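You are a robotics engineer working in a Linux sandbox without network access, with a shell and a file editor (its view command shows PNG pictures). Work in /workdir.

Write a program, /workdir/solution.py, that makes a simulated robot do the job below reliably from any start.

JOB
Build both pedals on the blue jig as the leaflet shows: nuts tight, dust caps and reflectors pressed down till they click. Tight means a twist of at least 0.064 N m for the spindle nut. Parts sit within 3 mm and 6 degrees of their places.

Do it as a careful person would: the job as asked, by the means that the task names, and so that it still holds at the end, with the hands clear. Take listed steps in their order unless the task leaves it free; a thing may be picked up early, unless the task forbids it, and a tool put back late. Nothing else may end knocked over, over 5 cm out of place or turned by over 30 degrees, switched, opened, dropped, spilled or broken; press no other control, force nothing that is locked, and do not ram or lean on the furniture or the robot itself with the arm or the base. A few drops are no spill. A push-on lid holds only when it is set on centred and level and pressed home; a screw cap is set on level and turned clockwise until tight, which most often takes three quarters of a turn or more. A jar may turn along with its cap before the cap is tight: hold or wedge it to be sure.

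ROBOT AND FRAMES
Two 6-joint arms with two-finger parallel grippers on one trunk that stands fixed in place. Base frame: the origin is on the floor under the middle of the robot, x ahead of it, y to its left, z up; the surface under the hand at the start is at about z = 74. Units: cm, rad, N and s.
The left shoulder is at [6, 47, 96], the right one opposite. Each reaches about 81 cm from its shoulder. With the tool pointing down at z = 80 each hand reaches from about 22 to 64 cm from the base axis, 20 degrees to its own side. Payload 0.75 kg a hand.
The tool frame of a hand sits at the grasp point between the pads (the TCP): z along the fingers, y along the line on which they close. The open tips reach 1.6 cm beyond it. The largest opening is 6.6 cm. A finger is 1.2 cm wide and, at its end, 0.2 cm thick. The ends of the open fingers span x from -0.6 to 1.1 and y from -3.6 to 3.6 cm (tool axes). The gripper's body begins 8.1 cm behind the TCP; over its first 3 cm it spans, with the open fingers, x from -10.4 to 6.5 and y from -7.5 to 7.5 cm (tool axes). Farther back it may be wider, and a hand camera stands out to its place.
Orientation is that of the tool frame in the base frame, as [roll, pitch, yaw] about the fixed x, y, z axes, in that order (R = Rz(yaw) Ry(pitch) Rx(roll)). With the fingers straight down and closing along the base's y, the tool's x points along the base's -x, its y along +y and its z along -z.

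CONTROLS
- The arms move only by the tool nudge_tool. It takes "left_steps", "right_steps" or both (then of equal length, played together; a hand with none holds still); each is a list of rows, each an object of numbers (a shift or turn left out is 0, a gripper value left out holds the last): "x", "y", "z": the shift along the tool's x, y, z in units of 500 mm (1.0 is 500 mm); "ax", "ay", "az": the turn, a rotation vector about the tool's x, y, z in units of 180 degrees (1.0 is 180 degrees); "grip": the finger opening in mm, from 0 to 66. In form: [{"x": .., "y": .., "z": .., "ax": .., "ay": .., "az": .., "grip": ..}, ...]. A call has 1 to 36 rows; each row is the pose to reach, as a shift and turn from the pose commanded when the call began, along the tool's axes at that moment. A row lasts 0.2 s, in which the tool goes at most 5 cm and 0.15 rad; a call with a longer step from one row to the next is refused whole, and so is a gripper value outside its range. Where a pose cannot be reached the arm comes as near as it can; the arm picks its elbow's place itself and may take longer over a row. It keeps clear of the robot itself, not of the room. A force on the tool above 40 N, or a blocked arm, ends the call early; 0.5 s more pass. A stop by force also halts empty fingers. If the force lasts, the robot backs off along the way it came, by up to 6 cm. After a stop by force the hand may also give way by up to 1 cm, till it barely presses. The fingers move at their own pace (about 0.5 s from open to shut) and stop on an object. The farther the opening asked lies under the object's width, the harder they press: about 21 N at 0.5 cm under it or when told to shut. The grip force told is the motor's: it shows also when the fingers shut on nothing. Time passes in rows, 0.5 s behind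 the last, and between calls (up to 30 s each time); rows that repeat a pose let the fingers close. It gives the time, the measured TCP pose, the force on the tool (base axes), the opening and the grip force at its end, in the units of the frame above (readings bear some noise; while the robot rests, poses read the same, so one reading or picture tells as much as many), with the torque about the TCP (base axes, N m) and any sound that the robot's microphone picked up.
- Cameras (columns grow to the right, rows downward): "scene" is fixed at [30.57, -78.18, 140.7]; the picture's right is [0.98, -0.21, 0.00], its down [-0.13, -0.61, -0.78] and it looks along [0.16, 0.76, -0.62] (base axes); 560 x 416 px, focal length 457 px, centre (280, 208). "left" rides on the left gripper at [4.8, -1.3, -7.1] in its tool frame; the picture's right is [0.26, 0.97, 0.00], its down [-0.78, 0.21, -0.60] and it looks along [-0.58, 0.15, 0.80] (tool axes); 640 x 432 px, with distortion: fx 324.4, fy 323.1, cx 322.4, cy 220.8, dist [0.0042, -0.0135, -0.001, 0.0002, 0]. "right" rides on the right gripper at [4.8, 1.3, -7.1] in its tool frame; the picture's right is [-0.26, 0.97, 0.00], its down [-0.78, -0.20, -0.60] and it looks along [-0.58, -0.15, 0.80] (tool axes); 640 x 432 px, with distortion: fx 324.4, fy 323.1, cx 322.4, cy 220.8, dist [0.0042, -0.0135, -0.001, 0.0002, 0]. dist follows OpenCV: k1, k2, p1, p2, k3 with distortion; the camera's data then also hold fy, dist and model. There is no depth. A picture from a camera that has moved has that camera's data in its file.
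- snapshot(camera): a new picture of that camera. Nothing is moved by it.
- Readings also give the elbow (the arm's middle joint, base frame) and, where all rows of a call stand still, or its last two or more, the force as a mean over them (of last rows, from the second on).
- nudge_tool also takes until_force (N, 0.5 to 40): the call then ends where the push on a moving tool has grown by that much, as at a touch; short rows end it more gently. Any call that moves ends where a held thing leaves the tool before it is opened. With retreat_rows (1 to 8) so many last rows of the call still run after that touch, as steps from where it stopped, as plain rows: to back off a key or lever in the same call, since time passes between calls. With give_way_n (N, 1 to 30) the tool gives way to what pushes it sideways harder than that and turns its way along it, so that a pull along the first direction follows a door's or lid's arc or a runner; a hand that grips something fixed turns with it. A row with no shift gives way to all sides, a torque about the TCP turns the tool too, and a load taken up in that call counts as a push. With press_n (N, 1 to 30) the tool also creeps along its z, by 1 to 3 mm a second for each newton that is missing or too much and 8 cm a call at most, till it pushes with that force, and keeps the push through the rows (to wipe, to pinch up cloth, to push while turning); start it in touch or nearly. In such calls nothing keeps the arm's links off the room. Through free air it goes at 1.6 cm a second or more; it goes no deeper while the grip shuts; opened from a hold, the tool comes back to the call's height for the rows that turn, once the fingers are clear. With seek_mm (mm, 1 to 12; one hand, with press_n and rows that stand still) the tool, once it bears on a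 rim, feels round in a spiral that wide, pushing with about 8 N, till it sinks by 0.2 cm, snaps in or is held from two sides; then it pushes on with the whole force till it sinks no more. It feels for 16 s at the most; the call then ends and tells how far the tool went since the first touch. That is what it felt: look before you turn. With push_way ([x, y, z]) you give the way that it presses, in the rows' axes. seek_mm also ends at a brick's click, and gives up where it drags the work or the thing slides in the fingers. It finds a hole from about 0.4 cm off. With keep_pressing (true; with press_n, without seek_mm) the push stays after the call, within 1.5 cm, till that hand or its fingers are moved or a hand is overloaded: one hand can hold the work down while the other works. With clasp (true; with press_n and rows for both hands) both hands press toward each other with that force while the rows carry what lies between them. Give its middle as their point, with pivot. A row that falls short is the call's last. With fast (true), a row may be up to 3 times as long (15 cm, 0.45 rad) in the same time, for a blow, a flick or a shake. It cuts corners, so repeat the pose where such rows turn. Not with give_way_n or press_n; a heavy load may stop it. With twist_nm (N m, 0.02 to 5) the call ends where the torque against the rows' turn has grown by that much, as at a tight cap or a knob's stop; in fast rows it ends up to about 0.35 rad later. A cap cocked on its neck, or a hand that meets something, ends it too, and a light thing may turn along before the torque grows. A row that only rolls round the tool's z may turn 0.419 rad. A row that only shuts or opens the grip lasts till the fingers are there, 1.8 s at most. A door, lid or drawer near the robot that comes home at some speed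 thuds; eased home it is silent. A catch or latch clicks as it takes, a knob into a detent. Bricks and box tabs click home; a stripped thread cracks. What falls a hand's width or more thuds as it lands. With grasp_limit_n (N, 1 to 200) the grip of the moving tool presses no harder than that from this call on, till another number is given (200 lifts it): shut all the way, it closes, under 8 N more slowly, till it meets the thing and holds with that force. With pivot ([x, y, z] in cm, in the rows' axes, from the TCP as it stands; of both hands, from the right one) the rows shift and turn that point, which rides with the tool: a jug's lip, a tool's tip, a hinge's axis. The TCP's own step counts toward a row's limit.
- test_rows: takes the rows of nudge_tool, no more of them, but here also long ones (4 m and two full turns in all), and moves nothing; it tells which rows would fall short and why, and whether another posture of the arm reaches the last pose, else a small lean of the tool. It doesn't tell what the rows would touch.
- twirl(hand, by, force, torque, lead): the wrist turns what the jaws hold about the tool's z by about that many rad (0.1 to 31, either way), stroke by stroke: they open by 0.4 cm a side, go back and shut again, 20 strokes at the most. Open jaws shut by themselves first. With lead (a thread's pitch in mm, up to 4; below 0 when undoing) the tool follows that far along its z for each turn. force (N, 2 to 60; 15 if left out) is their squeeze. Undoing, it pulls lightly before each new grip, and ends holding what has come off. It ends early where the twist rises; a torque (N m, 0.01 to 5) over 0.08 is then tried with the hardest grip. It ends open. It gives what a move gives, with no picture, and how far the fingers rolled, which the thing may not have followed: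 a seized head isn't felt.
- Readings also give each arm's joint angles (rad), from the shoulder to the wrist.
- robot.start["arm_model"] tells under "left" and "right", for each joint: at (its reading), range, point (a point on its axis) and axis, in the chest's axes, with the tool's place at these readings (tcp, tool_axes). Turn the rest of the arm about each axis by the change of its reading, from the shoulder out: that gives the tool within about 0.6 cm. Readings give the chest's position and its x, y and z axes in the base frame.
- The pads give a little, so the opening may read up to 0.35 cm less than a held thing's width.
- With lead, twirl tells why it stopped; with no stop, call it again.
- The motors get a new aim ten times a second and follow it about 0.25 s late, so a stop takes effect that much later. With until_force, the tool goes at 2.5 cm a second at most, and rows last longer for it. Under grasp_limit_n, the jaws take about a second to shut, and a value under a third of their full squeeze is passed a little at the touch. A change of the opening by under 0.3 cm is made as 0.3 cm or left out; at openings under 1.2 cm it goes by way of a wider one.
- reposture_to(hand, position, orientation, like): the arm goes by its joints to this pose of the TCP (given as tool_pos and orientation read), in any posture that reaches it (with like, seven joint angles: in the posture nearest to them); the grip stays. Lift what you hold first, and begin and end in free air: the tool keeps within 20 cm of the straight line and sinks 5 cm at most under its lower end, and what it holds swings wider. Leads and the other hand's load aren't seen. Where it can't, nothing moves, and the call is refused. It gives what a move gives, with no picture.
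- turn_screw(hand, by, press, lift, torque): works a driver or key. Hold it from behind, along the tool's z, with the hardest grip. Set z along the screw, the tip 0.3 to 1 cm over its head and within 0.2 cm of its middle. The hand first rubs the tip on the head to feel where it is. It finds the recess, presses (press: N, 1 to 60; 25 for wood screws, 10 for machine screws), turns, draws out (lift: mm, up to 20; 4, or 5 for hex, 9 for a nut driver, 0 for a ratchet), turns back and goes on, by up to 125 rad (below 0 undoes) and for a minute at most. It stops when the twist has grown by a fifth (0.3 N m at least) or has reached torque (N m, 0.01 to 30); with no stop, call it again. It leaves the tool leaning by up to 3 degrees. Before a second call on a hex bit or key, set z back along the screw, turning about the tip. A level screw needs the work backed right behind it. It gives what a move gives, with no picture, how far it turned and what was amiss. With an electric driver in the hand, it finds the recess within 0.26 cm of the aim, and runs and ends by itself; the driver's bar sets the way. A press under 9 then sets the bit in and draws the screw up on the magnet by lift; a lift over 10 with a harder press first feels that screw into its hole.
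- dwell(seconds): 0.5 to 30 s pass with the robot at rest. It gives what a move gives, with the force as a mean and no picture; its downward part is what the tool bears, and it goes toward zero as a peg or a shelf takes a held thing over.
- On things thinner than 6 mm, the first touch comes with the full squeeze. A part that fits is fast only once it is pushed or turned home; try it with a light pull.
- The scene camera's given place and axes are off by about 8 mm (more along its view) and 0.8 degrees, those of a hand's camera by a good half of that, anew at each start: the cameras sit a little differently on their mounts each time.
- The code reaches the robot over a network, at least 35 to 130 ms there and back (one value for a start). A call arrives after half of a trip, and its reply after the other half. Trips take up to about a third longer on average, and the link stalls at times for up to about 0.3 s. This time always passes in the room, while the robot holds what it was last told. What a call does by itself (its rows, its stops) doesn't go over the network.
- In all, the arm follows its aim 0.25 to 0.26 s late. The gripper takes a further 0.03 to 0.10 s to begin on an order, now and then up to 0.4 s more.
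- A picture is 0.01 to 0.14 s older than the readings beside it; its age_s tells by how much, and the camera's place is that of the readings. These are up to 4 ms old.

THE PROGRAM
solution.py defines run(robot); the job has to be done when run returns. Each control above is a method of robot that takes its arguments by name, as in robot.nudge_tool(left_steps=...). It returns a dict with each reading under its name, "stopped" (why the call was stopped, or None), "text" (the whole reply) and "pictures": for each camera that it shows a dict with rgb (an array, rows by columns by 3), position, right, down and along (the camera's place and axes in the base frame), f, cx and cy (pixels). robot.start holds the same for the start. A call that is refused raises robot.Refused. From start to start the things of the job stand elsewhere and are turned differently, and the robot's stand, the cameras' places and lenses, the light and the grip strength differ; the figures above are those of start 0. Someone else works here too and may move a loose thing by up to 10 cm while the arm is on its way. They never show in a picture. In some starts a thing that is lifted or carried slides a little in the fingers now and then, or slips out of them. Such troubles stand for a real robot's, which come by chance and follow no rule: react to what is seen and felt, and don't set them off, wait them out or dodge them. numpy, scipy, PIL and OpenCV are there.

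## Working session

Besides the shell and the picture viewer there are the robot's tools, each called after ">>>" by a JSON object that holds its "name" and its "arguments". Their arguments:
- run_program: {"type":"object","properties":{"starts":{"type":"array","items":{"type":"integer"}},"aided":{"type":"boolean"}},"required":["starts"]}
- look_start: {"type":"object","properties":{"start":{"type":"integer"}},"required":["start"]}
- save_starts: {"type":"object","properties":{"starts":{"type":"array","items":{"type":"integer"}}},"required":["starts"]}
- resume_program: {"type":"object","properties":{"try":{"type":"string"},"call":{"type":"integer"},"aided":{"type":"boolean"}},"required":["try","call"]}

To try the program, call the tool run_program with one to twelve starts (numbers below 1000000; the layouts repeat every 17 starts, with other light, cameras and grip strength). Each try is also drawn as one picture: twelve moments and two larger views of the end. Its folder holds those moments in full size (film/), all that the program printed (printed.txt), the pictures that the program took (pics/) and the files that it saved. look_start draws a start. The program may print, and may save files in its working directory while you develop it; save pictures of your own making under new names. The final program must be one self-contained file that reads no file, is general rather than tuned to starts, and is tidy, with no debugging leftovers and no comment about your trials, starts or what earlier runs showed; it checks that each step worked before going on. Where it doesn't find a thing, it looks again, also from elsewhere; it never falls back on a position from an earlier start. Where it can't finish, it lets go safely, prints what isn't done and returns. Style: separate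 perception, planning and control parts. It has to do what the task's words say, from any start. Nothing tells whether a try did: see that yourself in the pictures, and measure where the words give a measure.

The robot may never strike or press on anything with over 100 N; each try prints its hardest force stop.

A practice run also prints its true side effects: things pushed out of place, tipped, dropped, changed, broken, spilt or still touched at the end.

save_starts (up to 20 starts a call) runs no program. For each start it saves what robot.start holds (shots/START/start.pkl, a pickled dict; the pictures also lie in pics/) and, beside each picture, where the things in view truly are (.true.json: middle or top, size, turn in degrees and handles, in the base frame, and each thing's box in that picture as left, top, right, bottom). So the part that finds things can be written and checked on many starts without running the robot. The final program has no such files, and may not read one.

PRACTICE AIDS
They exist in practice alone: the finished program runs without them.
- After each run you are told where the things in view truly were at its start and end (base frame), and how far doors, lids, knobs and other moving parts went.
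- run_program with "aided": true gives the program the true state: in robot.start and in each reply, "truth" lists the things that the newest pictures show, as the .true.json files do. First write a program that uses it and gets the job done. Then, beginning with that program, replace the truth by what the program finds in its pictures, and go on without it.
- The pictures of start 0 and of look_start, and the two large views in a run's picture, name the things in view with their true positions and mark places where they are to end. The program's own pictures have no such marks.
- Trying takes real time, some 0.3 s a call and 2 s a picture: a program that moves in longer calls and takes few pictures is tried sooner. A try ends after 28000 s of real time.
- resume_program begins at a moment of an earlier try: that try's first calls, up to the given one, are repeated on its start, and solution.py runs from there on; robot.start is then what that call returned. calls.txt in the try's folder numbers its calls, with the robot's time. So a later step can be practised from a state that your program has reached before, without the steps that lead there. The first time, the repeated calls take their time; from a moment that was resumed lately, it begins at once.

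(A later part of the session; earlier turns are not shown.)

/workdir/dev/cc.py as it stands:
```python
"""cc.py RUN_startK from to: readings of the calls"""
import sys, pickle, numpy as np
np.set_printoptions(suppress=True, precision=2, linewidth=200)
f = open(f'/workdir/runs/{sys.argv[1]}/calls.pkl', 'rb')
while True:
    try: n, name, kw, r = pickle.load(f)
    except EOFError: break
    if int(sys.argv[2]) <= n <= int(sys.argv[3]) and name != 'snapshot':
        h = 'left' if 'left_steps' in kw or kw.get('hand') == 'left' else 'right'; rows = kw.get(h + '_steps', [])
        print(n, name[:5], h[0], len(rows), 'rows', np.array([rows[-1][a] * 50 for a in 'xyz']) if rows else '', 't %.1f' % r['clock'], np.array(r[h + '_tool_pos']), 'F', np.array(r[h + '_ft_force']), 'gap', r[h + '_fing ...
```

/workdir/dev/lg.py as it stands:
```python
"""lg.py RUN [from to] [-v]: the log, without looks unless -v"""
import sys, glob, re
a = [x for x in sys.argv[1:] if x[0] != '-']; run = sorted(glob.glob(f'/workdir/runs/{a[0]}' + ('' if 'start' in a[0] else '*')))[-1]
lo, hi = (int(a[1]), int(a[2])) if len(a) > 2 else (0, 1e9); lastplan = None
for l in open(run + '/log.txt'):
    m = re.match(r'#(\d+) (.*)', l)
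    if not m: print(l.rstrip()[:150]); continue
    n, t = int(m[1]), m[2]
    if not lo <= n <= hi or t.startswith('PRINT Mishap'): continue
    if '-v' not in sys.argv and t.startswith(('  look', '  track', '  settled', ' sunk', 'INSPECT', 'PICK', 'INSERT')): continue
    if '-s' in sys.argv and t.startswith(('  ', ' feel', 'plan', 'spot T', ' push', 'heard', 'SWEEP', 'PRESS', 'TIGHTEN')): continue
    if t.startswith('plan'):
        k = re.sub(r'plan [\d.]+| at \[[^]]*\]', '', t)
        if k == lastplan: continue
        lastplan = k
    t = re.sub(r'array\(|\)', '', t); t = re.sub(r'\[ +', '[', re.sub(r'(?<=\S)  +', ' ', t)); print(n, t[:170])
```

>>> {"name": "run_program", "arguments": {"starts": [112,113,114,115,116,117,118,119,120,121]}}

```text
start 112: the program ran to its end; ended at 228 s after 105 calls; force stops 0; side effects: none; picture: runs/043_start112/film.png
truly, at the start (base frame, cm): pedal spindle middle [54.5, 17.4, 81.7], turned -88.0 degrees; dust seal middle [39.3, 16.9, 76.4], turned -88.0 degrees; inner bearing middle [39.1, 22.7, 76.5], turned -88.0 degrees; pedal body middle [49.5, 12.4, 76.8], turned -176.0 degrees; outer bearing middle [38.9, 28.5, 76.5], turned -88.0 degrees; spindle washer middle [38.7, 34.3, 76.4], turned -88.0 degrees; pedal spindle middle [62.7, -25.7, 81.7], turned -77.0 degrees; dust seal middle [47.9, -29.0, 76.4], turned -77.0 degrees; inner bearing middle [49.1, -34.7, 76.5], turned -77.0 degrees; pedal body middle [67.6, -41.7, 79.8], turned -131.0 degrees; outer bearing middle [50.4, -40.3, 76.5], turned -77.0 degrees; spindle nut middle [46.5, 17.1, 76.6], turned -88.0 degrees; dust cap middle [69.6, 30.8, 75.0], turned -156.0 degrees; pedal reflector middle [46.0, 28.9, 78.5], turned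 -88.0 degrees; pedal reflector middle [45.8, 34.7, 78.5], turned -88.0 degrees; spindle nut middle [54.9, -27.5, 76.6], turned -77.0 degrees
truly, at the end (base frame, cm): pedal spindle middle [54.5, 17.4, 81.7], turned -88.0 degrees; dust seal middle [39.3, 16.9, 76.4], turned -88.0 degrees; inner bearing middle [39.1, 22.7, 76.5], turned -88.0 degrees; pedal body middle [49.5, 12.4, 76.8], turned -176.0 degrees; pedal spindle middle [59.2, 11.1, 74.8], turned 172.0 degrees; dust seal middle [47.9, -29.0, 76.4], turned -78.0 degrees; inner bearing middle [49.1, -34.7, 76.5], turned -78.0 degrees; pedal body middle [67.6, -41.7, 79.8], turned -131.0 degrees; outer bearing middle [50.4, -40.3, 76.5], turned -77.0 degrees; spindle washer middle [51.6, -46.0, 76.4], turned -78.0 degrees; spindle nut middle [46.5, 17.1, 76.6], turned -88.0 degrees; dust cap middle [69.6, 30.8, 75.0], turned -156.0 degrees; pedal reflector middle [46.0, 28.9, 78.5], turned -88.0 degrees; pedal reflector middle [45.8, 34.7, 78.5], turned -88.0 degrees; spindle nut middle [54.9, -27.4, 76.6], turned -78.0 degrees; dust cap middle [38.2, -34.4, 75.0], turned -97.0 degrees
Not done: the right pedal's spindle, the right pedal's seal, the right pedal's inner beari

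start 113: the program ran to its end; ended at 141 s after 64 calls; force stops 0; side effects: none; picture: runs/043_start113/film.png
truly, at the start (base frame, cm): pedal spindle middle [67.7, 23.3, 81.7], turned -86.0 degrees; dust seal middle [52.5, 22.2, 76.4], turned -86.0 degrees; inner bearing middle [52.1, 28.0, 76.5], turned -86.0 degrees; pedal body middle [40.2, 18.9, 78.4], turned 113.0 degrees; outer bearing middle [51.6, 33.7, 76.5], turned -86.0 degrees; spindle washer middle [51.2, 39.5, 76.4], turned -86.0 degrees; pedal spindle middle [60.4, -14.6, 81.7], turned -95.0 degrees; dust seal middle [45.3, -13.3, 76.4], turned -95.0 degrees; inner bearing middle [44.8, -19.1, 76.5], turned -95.0 degrees; pedal body middle [37.9, -25.2, 78.4], turned 59.0 degrees; outer bearing middle [44.3, -24.9, 76.5], turned -95.0 degrees; spindle washer middle [43.8, -30.6, 76.4], turned -95.0 degrees; spindle nut middle [59.7, 22.7, 76.6], turned -86.0 degrees; dust cap middle [57.2, 48.7, 75.0], turned 86.0 degrees; pedal reflector middle [58.8, 34.5, 78.5], turned -86.0 degrees; pedal reflector middle [58.3, 40.3, 78.5], turned -86.0 degrees
truly, at the end (base frame, cm): pedal spindle middle [67.7, 23.3, 81.7], turned -86.0 degrees; dust seal middle [52.5, 22.2, 76.4], turned -86.0 degrees; inner bearing middle [52.1, 28.0, 76.5], turned -86.0 degrees; pedal body middle [40.2, 18.9, 78.4], turned 113.0 degrees; outer bearing middle [51.6, 33.7, 76.5], turned -86.0 degrees; spindle washer middle [51.2, 39.5, 76.4], turned -86.0 degrees; pedal spindle middle [57.3, -20.2, 77.2], turned -4.0 degrees; dust seal middle [45.3, -13.3, 76.4], turned -95.0 degrees; inner bearing middle [44.8, -19.1, 76.5], turned -95.0 degrees; pedal body middle [37.9, -25.2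, 78.4], turned 59.0 degrees; outer bearing middle [44.3, -24.9, 76.5], turned -95.0 degrees; spindle washer middle [43.8, -30.6, 76.4], turned -95.0 degrees; spindle nut middle [59.7, 22.7, 76.6], turned -86.0 degrees; dust cap middle [57.2, 48.7, 75.0], turned 86.0 degrees; pedal reflector middle [58.8, 34.5, 78.5], turned -86.0 degrees; pedal reflector middle [58.3, 40.3, 78.5], turned -86.0 degrees
Not done: the right pedal's spindle, the right pedal's seal, the right pedal's inner beari

start 114: the program ran to its end; ended at 327 s after 188 calls; force stops 5, the hardest at 48 N; side effects: none; picture: runs/043_start114/film.png
truly, at the start (base frame, cm): pedal spindle middle [66.4, 22.0, 81.7], turned -94.0 degrees; dust seal middle [51.3, 23.1, 76.4], turned -94.0 degrees; inner bearing middle [51.6, 28.9, 76.5], turned -94.0 degrees; pedal body middle [66.9, 9.4, 78.4], turned 59.0 degrees; outer bearing middle [52.0, 34.7, 76.5], turned -94.0 degrees; pedal spindle middle [60.9, -20.8, 81.7], turned -103.0 degrees; dust seal middle [46.0, -17.4, 76.4], turned -103.0 degrees; inner bearing middle [44.8, -23.1, 76.5], turned -103.0 degrees; pedal body middle [43.5, -41.8, 78.4], turned 11.0 degrees; outer bearing middle [43.5, -28.7, 76.5], turned -103.0 degrees; spindle washer middle [42.2, -34.4, 76.4], turned -103.0 degrees; spindle nut middle [58.4, 22.6, 76.6], turned -94.0 degrees; dust cap middle [48.5, 13.1, 75.0], turned 47.0 degrees; pedal reflector middle [59.2, 34.4, 78.5], turned -94.0 degrees; pedal reflector middle [59.6, 40.2, 78.5], turned -94.0 degrees; spindle nut middle [53.1, -19.0, 76.6], turned -103.0 degrees
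truly, at the end (base frame, cm): pedal spindle middle [66.4, 22.0, 81.7], turned -94.0 degrees; dust seal middle [51.3, 23.1, 76.4], turned -94.0 degrees; inner bearing middle [51.6, 28.9, 76.5], turned -94.0 degrees; pedal body middle [66.9, 9.4, 78.4], turned 59.0 degrees; outer bearing middle [52.0, 34.7, 76.5], turned -94.0 degrees; spindle washer middle [52.4, 40.4, 76.4], turned -94.0 degrees; pedal spindle middle [48.2, -10.9, 74.8], turned -93.0 degrees; dust seal middle [46.0, -17.4, 76.4], turned -103.0 degrees; inner bearing middle [44.7, -23.1, 76.5], turned -103.0 degrees; pedal body middle [43.5, -41.8, 78.4], turned 11.0 degrees; outer bearing middle [43.5, -28.7, 76.5], turned -103.0 degrees; spindle washer middle [42.2, -34.4, 76.4], turned -103.0 degrees; dust cap middle [48.5, 13.1, 75.0], turned 47.0 degrees; pedal reflector middle [59.2, 34.4, 78.5], turned -94.0 degrees; pedal reflector middle [59.6, 40.2, 78.5], turned -94.0 degrees; spindle nut middle [53.0, -19.0, 76.6], turned -103.0 degrees
Not done: the right pedal's spindle, the right pedal's seal, the right pedal's inner beari

start 115: the program ran to its end; ended at 411 s after 191 calls; force stops 0; side effects: none; picture: runs/043_start115/film.png
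truly, at the start (base frame, cm): pedal spindle middle [65.7, 22.0, 81.7], turned -91.0 degrees; dust seal middle [50.5, 22.2, 76.4], turned -91.0 degrees; inner bearing middle [50.5, 28.0, 76.5], turned -91.0 degrees; pedal body middle [63.4, 10.0, 78.4], turned 125.0 degrees; outer bearing middle [50.6, 33.8, 76.5], turned -91.0 degrees; pedal spindle middle [64.9, -19.4, 81.7], turned -88.0 degrees; dust seal middle [49.7, -19.8, 76.4], turned -88.0 degrees; inner bearing middle [49.9, -25.6, 76.5], turned -88.0 degrees; pedal body middle [69.0, -3.7, 78.4], turned 126.0 degrees; outer bearing middle [50.0, -31.4, 76.5], turned -88.0 degrees; spindle washer middle [50.2, -37.2, 76.4], turned -88.0 degrees; spindle nut middle [57.7, 22.1, 76.6], turned -91.0 degrees; dust cap middle [45.0, 7.7, 75.0], turned 85.0 degrees; pedal reflector middle [57.8, 33.9, 78.5], turned -91.0 degrees; pedal reflector middle [57.9, 39.7, 78.5], turned -91.0 degrees; spindle nut middle [56.9, -19.6, 76.6], turned -88.0 degrees
truly, at the end (base frame, cm): pedal spindle middle [65.7, 22.0, 81.7], turned -91.0 degrees; dust seal middle [50.5, 22.2, 76.4], turned -91.0 degrees; inner bearing middle [50.5, 28.0, 76.5], turned -91.0 degrees; pedal body middle [63.4, 10.0, 78.4], turned 125.0 degrees; outer bearing middle [50.6, 33.8, 76.5], turned -91.0 degrees; spindle washer middle [50.7, 39.6, 76.4], turned -91.0 degrees; pedal spindle middle [61.3, -13.8, 74.8], turned 104.0 degrees; dust seal middle [49.7, -19.9, 76.4], turned -88.0 degrees; inner bearing middle [49.9, -25.7, 76.5], turned -88.0 degrees; pedal body middle [69.0, -3.7, 78.4], turned 126.0 degrees; outer bearing middle [50.0, -31.5, 76.5], turned -88.0 degrees; spindle washer middle [50.2, -37.3, 76.4], turned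 -88.0 degrees; spindle nut middle [57.7, 22.1, 76.6], turned -91.0 degrees; dust cap middle [45.0, 7.7, 75.0], turned 85.0 degrees; pedal reflector middle [57.8, 33.9, 78.5], turned -91.0 degrees; pedal reflector middle [57.9, 39.7, 78.5], turned -91.0 degrees
Not done: the right pedal's spindle, the right pedal's seal, the right pedal's inner beari

start 116: the program ran to its end; ended at 390 s after 194 calls; force stops 0; side effects: none; picture: runs/043_start116/film.png
truly, at the start (base frame, cm): pedal spindle middle [63.8, 10.3, 81.7], turned -100.0 degrees; dust seal middle [48.8, 12.8, 76.4], turned -100.0 degrees; inner bearing middle [49.8, 18.5, 76.5], turned -100.0 degrees; pedal body middle [37.6, 21.6, 78.4], turned -54.0 degrees; outer bearing middle [50.8, 24.2, 76.5], turned -100.0 degrees; spindle washer middle [51.7, 29.9, 76.4], turned -100.0 degrees; pedal spindle middle [52.9, -21.2, 81.7], turned -91.0 degrees; dust seal middle [37.7, -20.8, 76.4], turned -91.0 degrees; inner bearing middle [37.6, -26.6, 76.5], turned -91.0 degrees; pedal body middle [60.6, -6.0, 78.4], turned -142.0 degrees; outer bearing middle [37.4, -32.4, 76.5], turned -91.0 degrees; spindle washer middle [37.3, -38.2, 76.4], turned -91.0 degrees; spindle nut middle [55.9, 11.6, 76.6], turned -100.0 degrees; dust cap middle [38.9, 4.3, 75.0], turned -10.0 degrees; pedal reflector middle [57.9, 23.2, 78.5], turned -100.0 degrees; pedal reflector middle [58.9, 28.9, 78.5], turned -100.0 degrees
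truly, at the end (base frame, cm): pedal spindle middle [63.8, 10.3, 81.7], turned -100.0 degrees; dust seal middle [48.8, 12.8, 76.4], turned -100.0 degrees; inner bearing middle [49.8, 18.5, 76.5], turned -100.0 degrees; pedal body middle [37.6, 21.6, 78.4], turned -54.0 degrees; outer bearing middle [50.8, 24.2, 76.5], turned -100.0 degrees; spindle washer middle [51.7, 29.9, 76.4], turned -100.0 degrees; pedal spindle middle [49.5, -18.0, 76.0], turned -67.0 degrees; dust seal middle [37.7, -20.8, 76.4], turned -91.0 degrees; inner bearing middle [37.5, -26.6, 76.5], turned -91.0 degrees; pedal body middle [60.6, -6.0, 78.4], turned -142.0 degrees; outer bearing middle [37.4, -32.4, 76.5], turned -91.0 degrees; spindle washer middle [37.3, -38.2, 76.4], turned -91.0 degrees; spindle nut middle [55.9, 11.6, 76.6], turned -100.0 degrees; dust cap middle [38.9, 4.3, 75.0], turned -10.0 degrees; pedal reflector middle [57.9, 23.2, 78.5], turned -100.0 degrees; pedal reflector middle [58.9, 28.9, 78.5], turned -100.0 degrees
Not done: the right pedal's spindle, the right pedal's seal, the right pedal's inner beari

start 117: the program ran to its end; ended at 348 s after 155 calls; force stops 0; side effects: none; picture: runs/043_start117/film.png
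truly, at the start (base frame, cm): pedal spindle middle [68.1, 27.0, 81.7], turned -65.0 degrees; dust seal middle [54.4, 20.5, 76.4], turned -65.0 degrees; inner bearing middle [51.9, 25.8, 76.5], turned -65.0 degrees; pedal body middle [38.2, 32.7, 75.1], turned 116.0 degrees; outer bearing middle [49.4, 31.0, 76.5], turned -65.0 degrees; spindle washer middle [46.9, 36.3, 76.4], turned -65.0 degrees; pedal spindle middle [57.8, -22.1, 81.7], turned -91.0 degrees; dust seal middle [42.6, -21.9, 76.4], turned -91.0 degrees; inner bearing middle [42.5, -27.7, 76.5], turned -91.0 degrees; pedal body middle [69.8, -28.4, 78.4], turned 91.0 degrees; outer bearing middle [42.4, -33.5, 76.5], turned -91.0 degrees; spindle washer middle [42.3, -39.3, 76.4], turned -91.0 degrees; spindle nut middle [60.9, 23.6, 76.6], turned -65.0 degrees; dust cap middle [63.4, 30.0, 76.4], turned -9.0 degrees; pedal reflector middle [55.8, 34.3, 78.5], turned -65.0 degrees; pedal reflector middle [53.3, 39.5, 78.5], turned -65.0 degrees
truly, at the end (base frame, cm): pedal spindle middle [68.1, 27.0, 81.7], turned -65.0 degrees; dust seal middle [54.4, 20.5, 76.4], turned -65.0 degrees; inner bearing middle [51.9, 25.8, 76.5], turned -65.0 degrees; pedal body middle [38.2, 32.7, 75.1], turned 116.0 degrees; outer bearing middle [49.4, 31.0, 76.5], turned -65.0 degrees; spindle washer middle [46.9, 36.3, 76.4], turned -65.0 degrees; pedal spindle middle [54.0, -20.2, 81.7], turned -84.0 degrees; inner bearing middle [39.7, -27.8, 76.5], turned -83.0 degrees; pedal body middle [69.8, -28.4, 78.4], turned 91.0 degrees; spindle nut middle [60.9, 23.6, 76.6], turned -65.0 degrees; dust cap middle [63.4, 30.0, 76.4], turned -9.0 degrees; pedal reflector middle [55.8, 34.3, 78.5], turned -65.0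 degrees; pedal reflector middle [53.3, 39.5, 78.5], turned -65.0 degrees; dust cap middle [61.2, -10.8, 75.0], turned 64.0 degrees; pedal reflector middle [47.5, -32.9, 78.5], turned -83.0 degrees; pedal reflector middle [48.2, -38.6, 78.5], turned -83.0 degrees
Not done: the right pedal's spindle, the right pedal's seal, the right pedal's inner beari

start 118: the program ran to its end; ended at 324 s after 138 calls; force stops 0; side effects: none; picture: runs/043_start118/film.png
truly, at the start (base frame, cm): pedal spindle middle [51.4, 19.2, 81.7], turned -107.0 degrees; dust seal middle [36.8, 23.5, 76.4], turned -107.0 degrees; inner bearing middle [38.4, 29.0, 76.5], turned -107.0 degrees; pedal body middle [37.0, 48.6, 78.4], turned -151.0 degrees; outer bearing middle [40.1, 34.6, 76.5], turned -107.0 degrees; pedal spindle middle [62.1, -14.7, 81.7], turned -85.0 degrees; dust seal middle [47.0, -16.1, 76.4], turned -85.0 degrees; inner bearing middle [47.5, -21.9, 76.5], turned -85.0 degrees; pedal body middle [63.5, -39.7, 78.4], turned 35.0 degrees; outer bearing middle [48.0, -27.6, 76.5], turned -85.0 degrees; spindle washer middle [48.6, -33.4, 76.4], turned -85.0 degrees; spindle nut middle [43.7, 21.4, 76.6], turned -107.0 degrees; dust cap middle [59.6, 44.4, 75.0], turned 101.0 degrees; pedal reflector middle [47.0, 32.7, 78.5], turned -107.0 degrees; pedal reflector middle [48.7, 38.3, 78.5], turned -107.0 degrees; spindle nut middle [54.2, -15.4, 76.6], turned -85.0 degrees
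truly, at the end (base frame, cm): pedal spindle middle [51.4, 19.2, 81.7], turned -107.0 degrees; pedal body middle [37.0, 48.6, 78.4], turned -151.0 degrees; pedal spindle middle [52.5, -11.1, 75.0], turned -78.0 degrees; dust seal middle [47.0, -16.1, 76.4], turned -85.0 degrees; inner bearing middle [47.5, -21.9, 76.5], turned -85.0 degrees; pedal body middle [63.5, -39.7, 78.4], turned 35.0 degrees; outer bearing middle [48.0, -27.7, 76.5], turned -85.0 degrees; spindle washer middle [48.6, -33.4, 76.4], turned -85.0 degrees; dust cap middle [59.6, 44.4, 75.0], turned 101.0 degrees; spindle nut middle [54.2, -15.5, 76.6], turned -85.0 degrees; pedal reflector middle [55.2, -27.2, 78.5], turned -85.0 degrees; pedal reflector middle [55.8, -33.0, 78.5], turned -85.0 degrees
Not done: the right pedal's spindle, the right pedal's seal, the right pedal's inner beari

start 119: the program ran to its end; ended at 368 s after 180 calls; force stops 0; side effects: none; picture: runs/043_start119/film.png
truly, at the start (base frame, cm): pedal spindle middle [50.8, 17.9, 81.7], turned -96.0 degrees; dust seal middle [35.7, 19.4, 76.4], turned -96.0 degrees; inner bearing middle [36.3, 25.2, 76.5], turned -96.0 degrees; pedal body middle [55.4, 38.2, 79.8], turned -166.0 degrees; outer bearing middle [36.8, 30.9, 76.5], turned -96.0 degrees; spindle washer middle [37.4, 36.7, 76.4], turned -96.0 degrees; pedal spindle middle [64.0, -16.2, 81.7], turned -88.0 degrees; dust seal middle [48.8, -16.8, 76.4], turned -88.0 degrees; inner bearing middle [49.0, -22.6, 76.5], turned -88.0 degrees; pedal body middle [43.6, -5.1, 78.4], turned 62.0 degrees; outer bearing middle [49.2, -28.4, 76.5], turned -88.0 degrees; spindle washer middle [49.4, -34.2, 76.4], turned -88.0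 degrees; spindle nut middle [42.9, 18.7, 76.6], turned -96.0 degrees; dust cap middle [45.2, 44.1, 75.0], turned 4.0 degrees; pedal reflector middle [44.0, 30.4, 78.5], turned -96.0 degrees; pedal reflector middle [44.6, 36.2, 78.5], turned -96.0 degrees
truly, at the end (base frame, cm): pedal spindle middle [50.8, 17.9, 81.7], turned -96.0 degrees; dust seal middle [35.7, 19.4, 76.4], turned -96.0 degrees; inner bearing middle [36.3, 25.2, 76.5], turned -96.0 degrees; pedal body middle [55.4, 38.2, 79.8], turned -166.0 degrees; outer bearing middle [36.8, 30.9, 76.5], turned -96.0 degrees; pedal spindle middle [64.0, -15.3, 81.8], turned -87.0 degrees; dust seal middle [48.6, -16.8, 76.4], turned -87.0 degrees; inner bearing middle [48.9, -22.6, 76.5], turned -87.0 degrees; pedal body middle [43.6, -5.1, 78.4], turned 62.0 degrees; outer bearing middle [49.1, -28.4, 76.5], turned -87.0 degrees; spindle washer middle [49.4, -34.2, 76.4], turned -87.0 degrees; dust cap middle [45.2, 44.1, 75.0], turned 4.0 degrees; pedal reflector middle [44.0, 30.4, 78.5], turned -96.0 degrees; pedal reflector middle [44.6, 36.2, 78.5], turned -96.0 degrees; spindle nut middle [55.8, -16.5, 76.6], turned -87.0 degrees; dust cap middle [54.4, -41.9, 75.0], turned -5.0 degrees
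Not done: the right pedal's spindle, the right pedal's seal, the right pedal's inner beari

start 120: the program ran to its end; ended at 526 s after 241 calls; force stops 0; side effects: none; picture: runs/043_start120/film.png
truly, at the start (base frame, cm): pedal spindle middle [68.1, 23.3, 81.7], turned -74.0 degrees; dust seal middle [53.5, 19.2, 76.4], turned -74.0 degrees; inner bearing middle [51.9, 24.8, 76.5], turned -74.0 degrees; pedal body middle [38.6, 30.1, 78.4], turned -2.0 degrees; outer bearing middle [50.4, 30.4, 76.5], turned -74.0 degrees; pedal spindle middle [63.8, -21.8, 81.7], turned -93.0 degrees; dust seal middle [48.6, -20.9, 76.4], turned -93.0 degrees; inner bearing middle [48.2, -26.7, 76.5], turned -93.0 degrees; pedal body middle [38.2, -9.6, 78.4], turned -80.0 degrees; outer bearing middle [47.9, -32.5, 76.5], turned -93.0 degrees; spindle washer middle [47.5, -38.3, 76.4], turned -93.0 degrees; spindle nut middle [60.4, 21.2, 76.6], turned -74.0 degrees; dust cap middle [45.0, 5.4, 75.0], turned 13.0 degrees; pedal reflector middle [57.2, 32.5, 78.5], turned -74.0 degrees; pedal reflector middle [55.7, 38.1, 78.5], turned -74.0 degrees; spindle nut middle [55.8, -21.4, 76.6], turned -93.0 degrees
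truly, at the end (base frame, cm): pedal spindle middle [68.1, 23.3, 81.7], turned -74.0 degrees; dust seal middle [53.5, 19.2, 76.4], turned -74.0 degrees; inner bearing middle [51.9, 24.8, 76.5], turned -74.0 degrees; pedal body middle [38.6, 30.1, 78.4], turned -2.0 degrees; spindle washer middle [48.8, 36.0, 76.4], turned -74.0 degrees; pedal spindle middle [57.1, -2.7, 75.4], turned 48.0 degrees; dust seal middle [48.6, -20.9, 76.4], turned -93.0 degrees; inner bearing middle [48.2, -26.7, 76.5], turned -93.0 degrees; pedal body middle [38.2, -9.6, 78.4], turned -80.0 degrees; outer bearing middle [47.9, -32.5, 76.5], turned -93.0 degrees; spindle washer middle [47.5, -38.3, 76.4], turned -93.0 degrees; spindle nut middle [60.4, 21.2, 76.6], turned -74.0 degrees; dust cap middle [45.0, 5.4, 75.0], turned 13.0 degrees; pedal reflector middle [57.2, 32.5, 78.5], turned -74.0 degrees; pedal reflector middle [55.7, 38.1, 78.5], turned -74.0 degrees; dust cap middle [63.7, 2.9, 75.0], turned -1.0 degrees
Not done: the right pedal's spindle, the right pedal's seal, the right pedal's inner beari

start 121: the program ran to its end; ended at 243 s after 136 calls; force stops 0; side effects: none; picture: runs/043_start121/film.png
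truly, at the start (base frame, cm): pedal spindle middle [60.6, 19.7, 81.7], turned -83.0 degrees; dust seal middle [45.5, 17.9, 76.4], turned -83.0 degrees; inner bearing middle [44.8, 23.7, 76.5], turned -83.0 degrees; pedal body middle [48.7, 10.3, 78.4], turned 106.0 degrees; outer bearing middle [44.2, 29.5, 76.5], turned -83.0 degrees; pedal spindle middle [62.2, -18.8, 81.7], turned -84.0 degrees; dust seal middle [47.1, -20.5, 76.4], turned -84.0 degrees; inner bearing middle [47.8, -26.2, 76.5], turned -84.0 degrees; pedal body middle [39.5, -9.9, 78.4], turned 33.0 degrees; outer bearing middle [48.4, -32.0, 76.5], turned -84.0 degrees; spindle washer middle [49.0, -37.8, 76.4], turned -84.0 degrees; spindle nut middle [52.6, 18.8, 76.6], turned -83.0 degrees; dust cap middle [65.6, 7.1, 75.0], turned -22.0 degrees; pedal reflector middle [51.3, 30.5, 78.5], turned -83.0 degrees; pedal reflector middle [50.6, 36.2, 78.5], turned -83.0 degrees; spindle nut middle [54.3, -19.7, 76.6], turned -84.0 degrees
truly, at the end (base frame, cm): pedal spindle middle [60.6, 19.7, 81.7], turned -83.0 degrees; pedal body middle [48.7, 10.3, 78.4], turned 106.0 degrees; pedal spindle middle [44.6, -5.1, 74.8], turned -108.0 degrees; dust seal middle [47.2, -20.5, 76.4], turned -84.0 degrees; inner bearing middle [47.8, -26.2, 76.5], turned -84.0 degrees; pedal body middle [39.5, -9.9, 78.4], turned 33.0 degrees; outer bearing middle [48.4, -32.0, 76.5], turned -84.0 degrees; dust cap middle [65.6, 7.1, 75.0], turned -22.0 degrees; pedal reflector middle [51.3, 30.5, 78.5], turned -83.0 degrees; pedal reflector middle [50.6, 36.2, 78.5], turned -83.0 degrees; spindle nut middle [54.3, -19.7, 76.6], turned -84.0 degrees; dust cap middle [41.8, 4.7, 75.0], turned -5.0 degrees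; pedal reflector middle [55.6, -31.4, 78.5], turned -84.0 degrees; pedal reflector middle [56.2, -37.2, 78.5], turned -84.0 degrees; pedal parts board middle [52.4, 27.6, 76.2], turned -83.0 degrees
Not done: the right pedal's spindle, the right pedal's seal, the right pedal's inner beari
```

```bash
cd /workdir; for n in 112 113 114 115 116; do echo "=== $n"; awk '/DROP/{c=1} c' runs/043_start$n/log.txt | grep -E "DROP|MISHAP|spot True|STOP|plan|SET_|INSERT|grip 0" | sed -E 's/ +/ /g; s/\[ /[/g; s/ at \[[^]]*\]//g; s/ N [0-9.]+ Fz.*//' | uniq -f1 | cut -c1-125 | head -24; done
```

```text
=== 112
#50 DROP spindle held [55.5 -11.8 86.5] tilt 1 yaw 1 5 10
#50 MISHAP the spindle has left the fingers
#58 spot True spindle free [59.7 8.1 74.9] tilt 92 yaw 77 ['spind 0.62/49']
#58 MISHAP no grasp takes the spindle to its place
#92 spot True spindle free [59.7 8.7 74.9] tilt 93 yaw 77 ['tray 0.93/446']
#92 MISHAP no grasp takes the spindle to its place
#95 spot True spindle free [59.7 9.5 74.8] tilt 93 yaw 78 ['spind 0.57/170']
#95 MISHAP no grasp takes the spindle to its place
#101 spot True spindle free [59.8 10.4 74.8] tilt 93 yaw 81 ['spind 0.60/154']
#101 MISHAP no grasp takes the spindle to its place
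#104 spot True spindle free [60. 10.5 74.9] tilt 93 yaw 81 ['spind 0.72/167']
#104 MISHAP no grasp takes the spindle to its place
=== 113
#47 DROP spindle held [59.8 -12.6 86.4] tilt 1 yaw -5 1 9
#47 MISHAP the spindle has left the fingers
#54 spot True spindle free [57.4 -19.8 76.2] tilt 93 yaw 63 ['spind 0.55/146']
#54 MISHAP no grasp takes the spindle to its place
#57 spot True spindle free [57.7 -20.4 76.2] tilt 93 yaw 57 ['spind 0.66/163']
#57 MISHAP no grasp takes the spindle to its place
#59 spot True spindle free [57.3 -20.2 76.8] tilt 99 yaw 119 ['spind 0.80/184']
#59 MISHAP no grasp takes the spindle to its place
#61 spot True spindle free [57.1 -20.3 76.7] tilt 100 yaw 116 ['spind 0.68/189']
#61 MISHAP no grasp takes the spindle to its place
#63 spot True spindle free [57.5 -20.4 76.7] tilt 100 yaw 113 ['spind 0.70/185']
#63 MISHAP no grasp takes the spindle to its place
=== 114
#81 DROP spindle held [54. -5.5 86.6] tilt 0 yaw -0 5 9
#81 MISHAP the spindle has left the fingers
#117 spot True spindle free [47.8 -11.1 74.8] tilt 94 yaw 2 ['spind 0.58/92']
#117 plan 5.9 right final pt [0. 0. 4.2] skew 0 way 0 az 2 lean -39 -> az -0 lean 55
#120 spot True spindle free [47.7 -11. 74.8] tilt 93 yaw 3 ['spind 0.71/225']
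#120 plan 5.9 right final pt [0. 0. 4.2] skew 0 way 0 az 2 lean -38 -> az -0 lean 55
#134 STOP stopped in row 1 (right hand): the force on the tool passed its limit at 42 N (the readings are from after the stop
#135 MISHAP the right arm was stopped
#136 plan 6.0 right final pt [0. 0. 4.2] skew 0 way 0 az 2 lean -37 -> az -0 lean 55
#138 spot True spindle free [47.6 -11.1 75.2] tilt 91 yaw 89 ['spind 0.74/251']
#138 plan 5.9 right final pt [0. 0. 4.2] skew 0 way 0 az 4 lean -42 -> az 10 lean 49
#149 STOP stopped in row 1 (right hand): the force on the tool passed its limit at 45 N (the readings are from after the stop
#150 MISHAP the right arm was stopped
#151 plan 5.6 right final pt [0. 0. 4.2] skew 0 way 0 az 3 lean -42 -> az 10 lean 49
#153 spot True spindle free [47.8 -11. 74.8] tilt 91 yaw 90 ['spind 0.73/235']
#153 plan 5.8 right final pt [0. 0. 4.2] skew 0 way 0 az -3 lean -42 -> az 20 lean 49
#160 STOP stopped in row 1 (right hand): the force on the tool passed its limit at 48 N (the readings are from after the stop
#161 MISHAP the right arm was stopped
#162 plan 6.7 right final pt [0. 0. 4.2] skew 0 way 0 az -6 lean -42 -> az 20 lean 49
#164 spot True spindle free [47.6 -11. 74.8] tilt 93 yaw 3 ['spind 0.72/235']
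#164 plan 6.0 right final pt [0. 0. 4.2] skew 0 way 0 az 2 lean -38 -> az -0 lean 55
#171 STOP stopped in row 1 (right hand): the force on the tool passed its limit at 45 N (the readings are from after the stop
#172 MISHAP the right arm was stopped
#173 plan 6.1 right final pt [0. 0. 4.2] skew 0 way 0 az 2 lean -39 -> az -0 lean 55
=== 115
#48 DROP spindle held [62. -14.4 86.6] tilt 2 yaw 2 2 10
#48 MISHAP the spindle has left the fingers
#80 MISHAP the spindle was not found
#187 spot True spindle free [61. -14.1 74.9] tilt 93 yaw 3 ['spind 0.76/165']
#187 plan 7.2 right final pt [0. 0. 4.2] skew 0 way 0 az -8 lean -38 -> az 10 lean 55
#190 spot True spindle free [52.5 -16.5 76.2] tilt 94 yaw -178 ['spind 0.75/67']
#190 MISHAP no grasp takes the spindle to its place
=== 116
#50 DROP spindle held [54.1 -10.9 86.7] tilt 1 yaw -0 4 8
#50 MISHAP the spindle has left the fingers
#60 spot True spindle free [52.6 -26.7 76.2] tilt 94 yaw -100 ['spind 0.81/48']
#60 plan 16.2 right final pt [0. 0. 4.2] skew 0 way 0.5 az -99 lean 39 -> az -0 lean -55
#62 spot True spindle free [52.9 -26.7 76.6] tilt 87 yaw 5 ['spind 0.70/150']
#62 plan 7.4 right final pt [0. 0. 4.2] skew 0 way 0 az -93 lean -32 -> az 9 lean 55
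#64 MISHAP the spindle is no longer there
#65 MISHAP neither hand gets there
#97 MISHAP the spindle was not found
#97 MISHAP neither hand gets there
#129 MISHAP the spindle was not found
#129 MISHAP neither hand gets there
#161 MISHAP the spindle was not found
#161 MISHAP neither hand gets there
#193 MISHAP the spindle was not found
```

```bash
cd /workdir; for n in 117 118 119 120 121; do echo "=== $n"; awk '/DROP/{c=1} c' runs/043_start$n/log.txt | grep -E "DROP|MISHAP|spot True|STOP|SET_|INSERT|grip 0" | sed -E 's/ +/ /g; s/\[ /[/g; s/ at \[[^]]*\]//g; s/ N [0-9.]+ Fz.*//' | uniq -f1 | cut -c1-125 | head -18; done
```

```text
=== 117
=== 118
#48 DROP spindle held [53.9 -5.5 87.1] tilt 1 yaw -0 4 8
#48 MISHAP the spindle has left the fingers
#84 MISHAP the spindle was not found
#123 spot True spindle free [50.5 -11.4 75.8] tilt 97 yaw 9 ['tray 0.87/229']
#123 MISHAP no grasp takes the spindle to its place
#131 spot True spindle free [52.2 -11.3 75.3] tilt 90 yaw -75 ['spind 0.71/170']
#131 MISHAP no grasp takes the spindle to its place
#134 spot True spindle free [52.1 -11. 75.2] tilt 91 yaw -59 ['spind 0.84/183']
#134 MISHAP no grasp takes the spindle to its place
#137 spot True spindle free [52.2 -11.2 75.2] tilt 91 yaw -56 ['spind 0.58/145']
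#137 MISHAP no grasp takes the spindle to its place
=== 119
#46 DROP spindle held [62.9 -15.1 86.3] tilt 3 yaw 2 1 9
#46 MISHAP the spindle has left the fingers
#46 MISHAP neither hand gets there
#79 spot True spindle free [49.8 -12.7 76.9] tilt 89 yaw 54 ['spind 0.29/95']
#79 MISHAP no grasp takes the spindle to its place
#82 spot True spindle free [66.3 -19.9 77.2] tilt 81 yaw -176 ['spind 0.61/78']
#82 MISHAP no grasp takes the spindle to its place
#82 MISHAP neither hand gets there
#114 MISHAP the spindle was not found
#114 MISHAP neither hand gets there
#146 MISHAP the spindle was not found
#146 MISHAP neither hand gets there
#179 spot True spindle free [65.9 -21.1 78.5] tilt 68 yaw 162 ['spind 0.26/121']
#179 MISHAP no grasp takes the spindle to its place
=== 120
#49 DROP spindle held [54.2 -5.3 86.5] tilt 1 yaw 0 6 10
#49 MISHAP the spindle has left the fingers
#85 MISHAP the spindle was not found
=== 121
#47 DROP spindle held [54.1 -5.1 86.2] tilt 1 yaw 0 6 9
#47 MISHAP the right arm was stopped
#47 INSERT right
#118 MISHAP the spindle has left the fingers
#126 spot True spindle free [54.3 10.7 77.9] tilt 94 yaw -164 ['spind 0.74/66']
#126 MISHAP no grasp takes the spindle to its place
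#129 spot True spindle free [44.7 -4.6 74.8] tilt 94 yaw -14 ['spind 0.78/137']
#129 MISHAP no grasp takes the spindle to its place
#132 spot True spindle free [44.7 -4.6 74.8] tilt 93 yaw -14 ['spind 0.70/162']
#132 MISHAP no grasp takes the spindle to its place
#135 spot True spindle free [44.6 -4.6 74.9] tilt 93 yaw -15 ['spind 0.63/178']
#135 MISHAP no grasp takes the spindle to its place
```

```bash
cd /workdir; python dev/lg.py 043_start117 27 160 | cut -c1-150 | head -40; python dev/vs.py 043_start112 4 .75 r104 113/r63 114/r120 115/r52 116/r62 118/r134 119/r50 120/r53
```

```text
27 spot True body free [38.5 32.6 75.2] tilt 91 yaw -64 ['leafl 0.68/26']
27 spot True cap free [61.2 -11.1 75. ] tilt 0 yaw -1 ['cap 0.93/43']
27 spot True body free [69.7 -28.9 78.3] tilt 0 yaw 90 ['body 0.82/386']
27 spot True cap free [63.7 29.7 76.4] tilt 0 yaw 2 ['body 0.82/386']
27 jig [54.14 0.72 74.01] leaflet [78.9 3.46 74. ]
27 == FORWARD the right pedal's body
27 == FORWARD the right pedal's cap
27 == BUILD the right pedal's spindle t=37 cpu=20
27 plan 0.7 right final pt [0. 0. 4.2] skew 0 way 0 az 69 lean 35 at [57.7 -22.6 80.2] -> az 70 lean 35 at [54.1 -6.1 80.5]
40   grip 0 gap 1.07 N 21.9 Fz 1.0 tz -0.05
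41 MISHAP the spindle has left the fingers
41 == BUILD the right pedal's spindle t=77 cpu=25
41 FIND spindle lost [58.1 -22. 84.6] tilt 0 yaw -1
41 MISHAP neither hand gets there
43 spot False spindle lost [58.1 -22. 84.6] tilt 1 yaw -1 ['spind 0.44/88']
43 MISHAP neither hand gets there
45 spot False spindle lost [58.1 -22. 84.6] tilt 1 yaw -1 ['spind 0.35/179']
45 MISHAP neither hand gets there
47 spot False spindle lost [58.1 -22. 84.6] tilt 1 yaw -1 ['spind 0.45/112']
73 spot False spindle lost [58.1 -22. 84.6] tilt 1 yaw -1 ['tray 0.87/337']
73 MISHAP the spindle was not found
73 == BUILD the right pedal's spindle t=135 cpu=44
73 FIND spindle lost [58.1 -22. 84.6] tilt 1 yaw -1
73 MISHAP neither hand gets there
76 spot False spindle lost [58.1 -22. 84.6] tilt 1 yaw -1 ['spind 0.31/187']
76 MISHAP neither hand gets there
78 spot False spindle lost [58.1 -22. 84.6] tilt 1 yaw -1 ['spind 0.47/103']
78 MISHAP neither hand gets there
80 spot True spindle free [61.5 -36.5 76.2] tilt 94 yaw 89 ['spind 0.67/47']
80 plan 4.1 right final pt [0. 0. 4.2] skew 0 way 0 az 90 lean -45 at [61.5 -34.9 76.3] -> az -0 lean 49 at [54.1 -6.1 80.4]
83 spot False spindle lost [61.4 -36.5 76.2] tilt 94 yaw 89 ['spind 0.23/242']
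83 MISHAP the spindle is no longer there
83 == BUILD the right pedal's spindle t=173 cpu=52
83 FIND spindle lost [61.4 -36.5 76.2] tilt 94 yaw 89
83 MISHAP neither hand gets there
86 spot False spindle lost [61.4 -36.5 76.2] tilt 94 yaw 89 ['spind 0.37/170']
86 MISHAP neither hand gets there
88 spot False spindle lost [61.4 -36.5 76.2] tilt 94 yaw 89 ['spind 0.34/166']
88 MISHAP neither hand gets there
90 spot False spindle lost [61.4 -36.5 76.2] tilt 94 yaw 89 ['spind 0.18/172']
```

View /workdir/tmp/a.png

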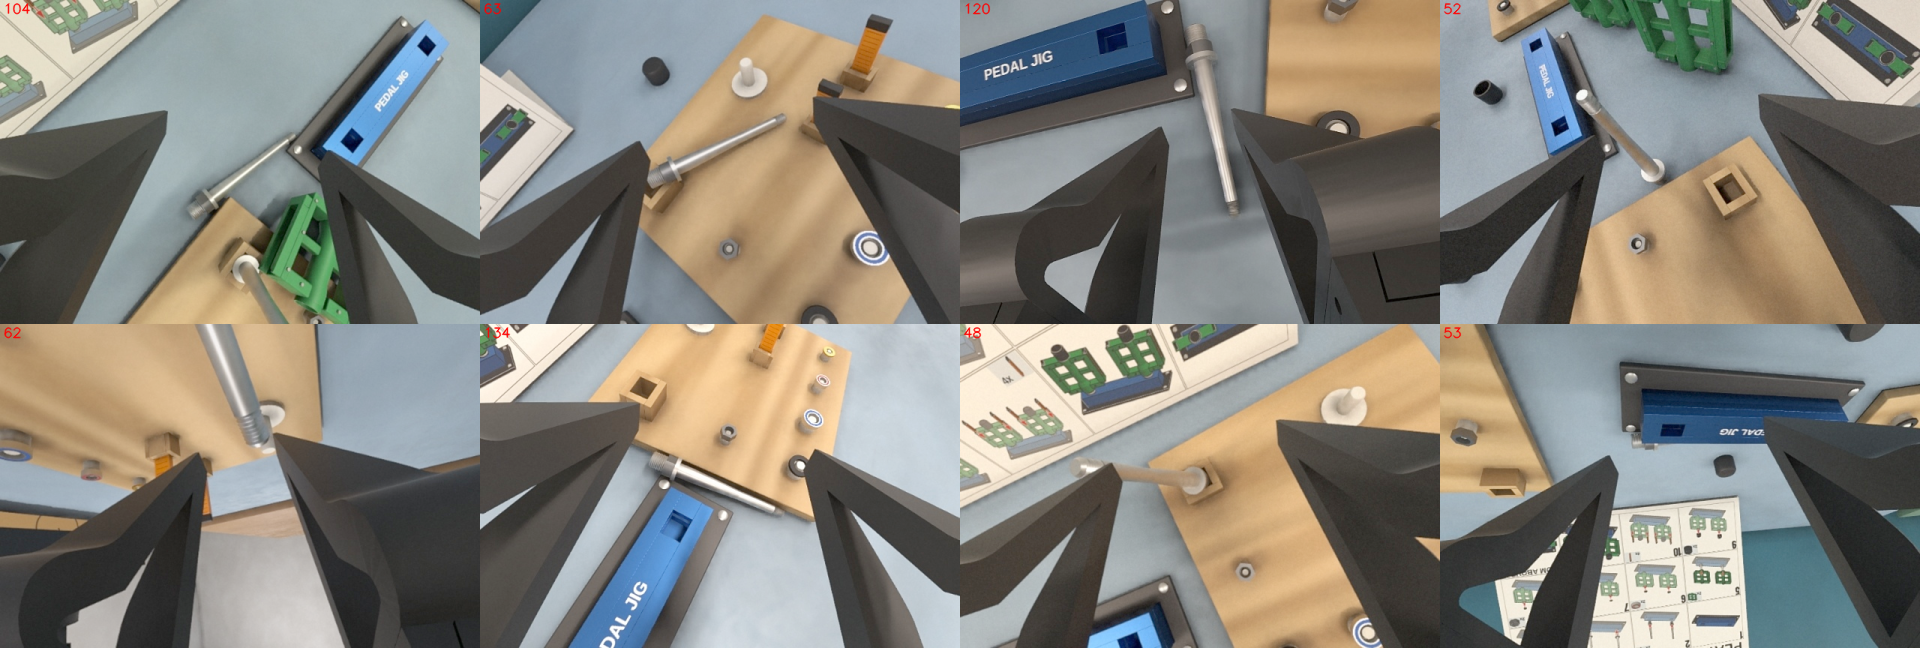

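```bash
cd /workdir; python dev/lg.py 043_start117 28 44 -v | cut -c1-150 | head -30; python dev/cc.py 043_start117 36 42; python dev/vs.py 043_start117 3 .8 29 33 37 43 45 47
```

```text
29   look right jig 0.95/132 tray 0.83/15 tray 0.98/178
29   track spindle 0.78/199 spindle free [57.7 -22.6 81.7] tilt 0 yaw -1
29 plan 0.7 right final pt [0. 0. 4.2] skew 0 way 0 az 69 lean 35 at [57.7 -22.6 80.2] -> az 70 lean 35 at [54.1 -6.1 80.5]
29 PICK right
31   look right jig 0.91/97 tray 0.67/30 tray 0.92/204
31   track spindle 0.80/242 spindle free [57.7 -22.6 81.7] tilt 0 yaw -1
33   look right jig 0.89/76 tray 0.67/35 tray 0.93/226
33   track spindle 0.78/275 spindle free [57.8 -22.3 81.7] tilt 0 yaw -1
37   settled [-0.87 1.33 -1.51] F [-2.6 -1.1 1. ]
38   look right jig 0.92/37 tray 0.67/56 tray 0.93/228
38   track spindle 0.83/257 spindle free [57.9 -22.2 81.7] tilt 1 yaw -1
39   settled [-0.49 -0.29 0.77] F [-3.6 -0.6 0.9]
40   grip 0 gap 1.07 N 21.9 Fz 1.0 tz -0.05
41 MISHAP the spindle has left the fingers
41 == BUILD the right pedal's spindle t=77 cpu=25
41 FIND spindle lost [58.1 -22. 84.6] tilt 0 yaw -1
41 MISHAP neither hand gets there
43   look right jig 0.96/136 tray 0.82/421
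43 spot False spindle lost [58.1 -22. 84.6] tilt 1 yaw -1 ['spind 0.44/88']
43 MISHAP neither hand gets there
36 nudge r 1 rows [0.25 0.03 0.13] t 71.5 [ 57.43 -21.5   80.22] F [-4.4 -1.3  1.4] gap 3.0 0.0  
37 nudge r 1 rows [ 0.07 -0.07 -0.04] t 72.3 [ 57.4  -21.52  80.11] F [-2.6 -1.1  1. ] gap 3.0 0.0  
39 nudge r 1 rows [ 0.08 -0.12  0.04] t 73.8 [ 57.47 -21.63  80.08] F [-3.6 -0.6  0.9] gap 3.0 0.0  
40 nudge r 2 rows [0. 0. 0.] t 75.0 [ 57.58 -21.64  80.1 ] F [-3.  -1.4  1. ] gap 1.07 21.9  
41 nudge r 6 rows [-3.38 -0.25 -3.57] t 76.8 [ 57.7  -21.35  82.97] F [ 0.4  0.6 -4.2] gap 0.37 22.3  
42 nudge r 16 rows [-2.3  -0.1  -5.37] t 80.7 [ 57.57 -22.51  89.28] F [ 4.3  2.2 -1.8] gap 6.6 0.1  
```

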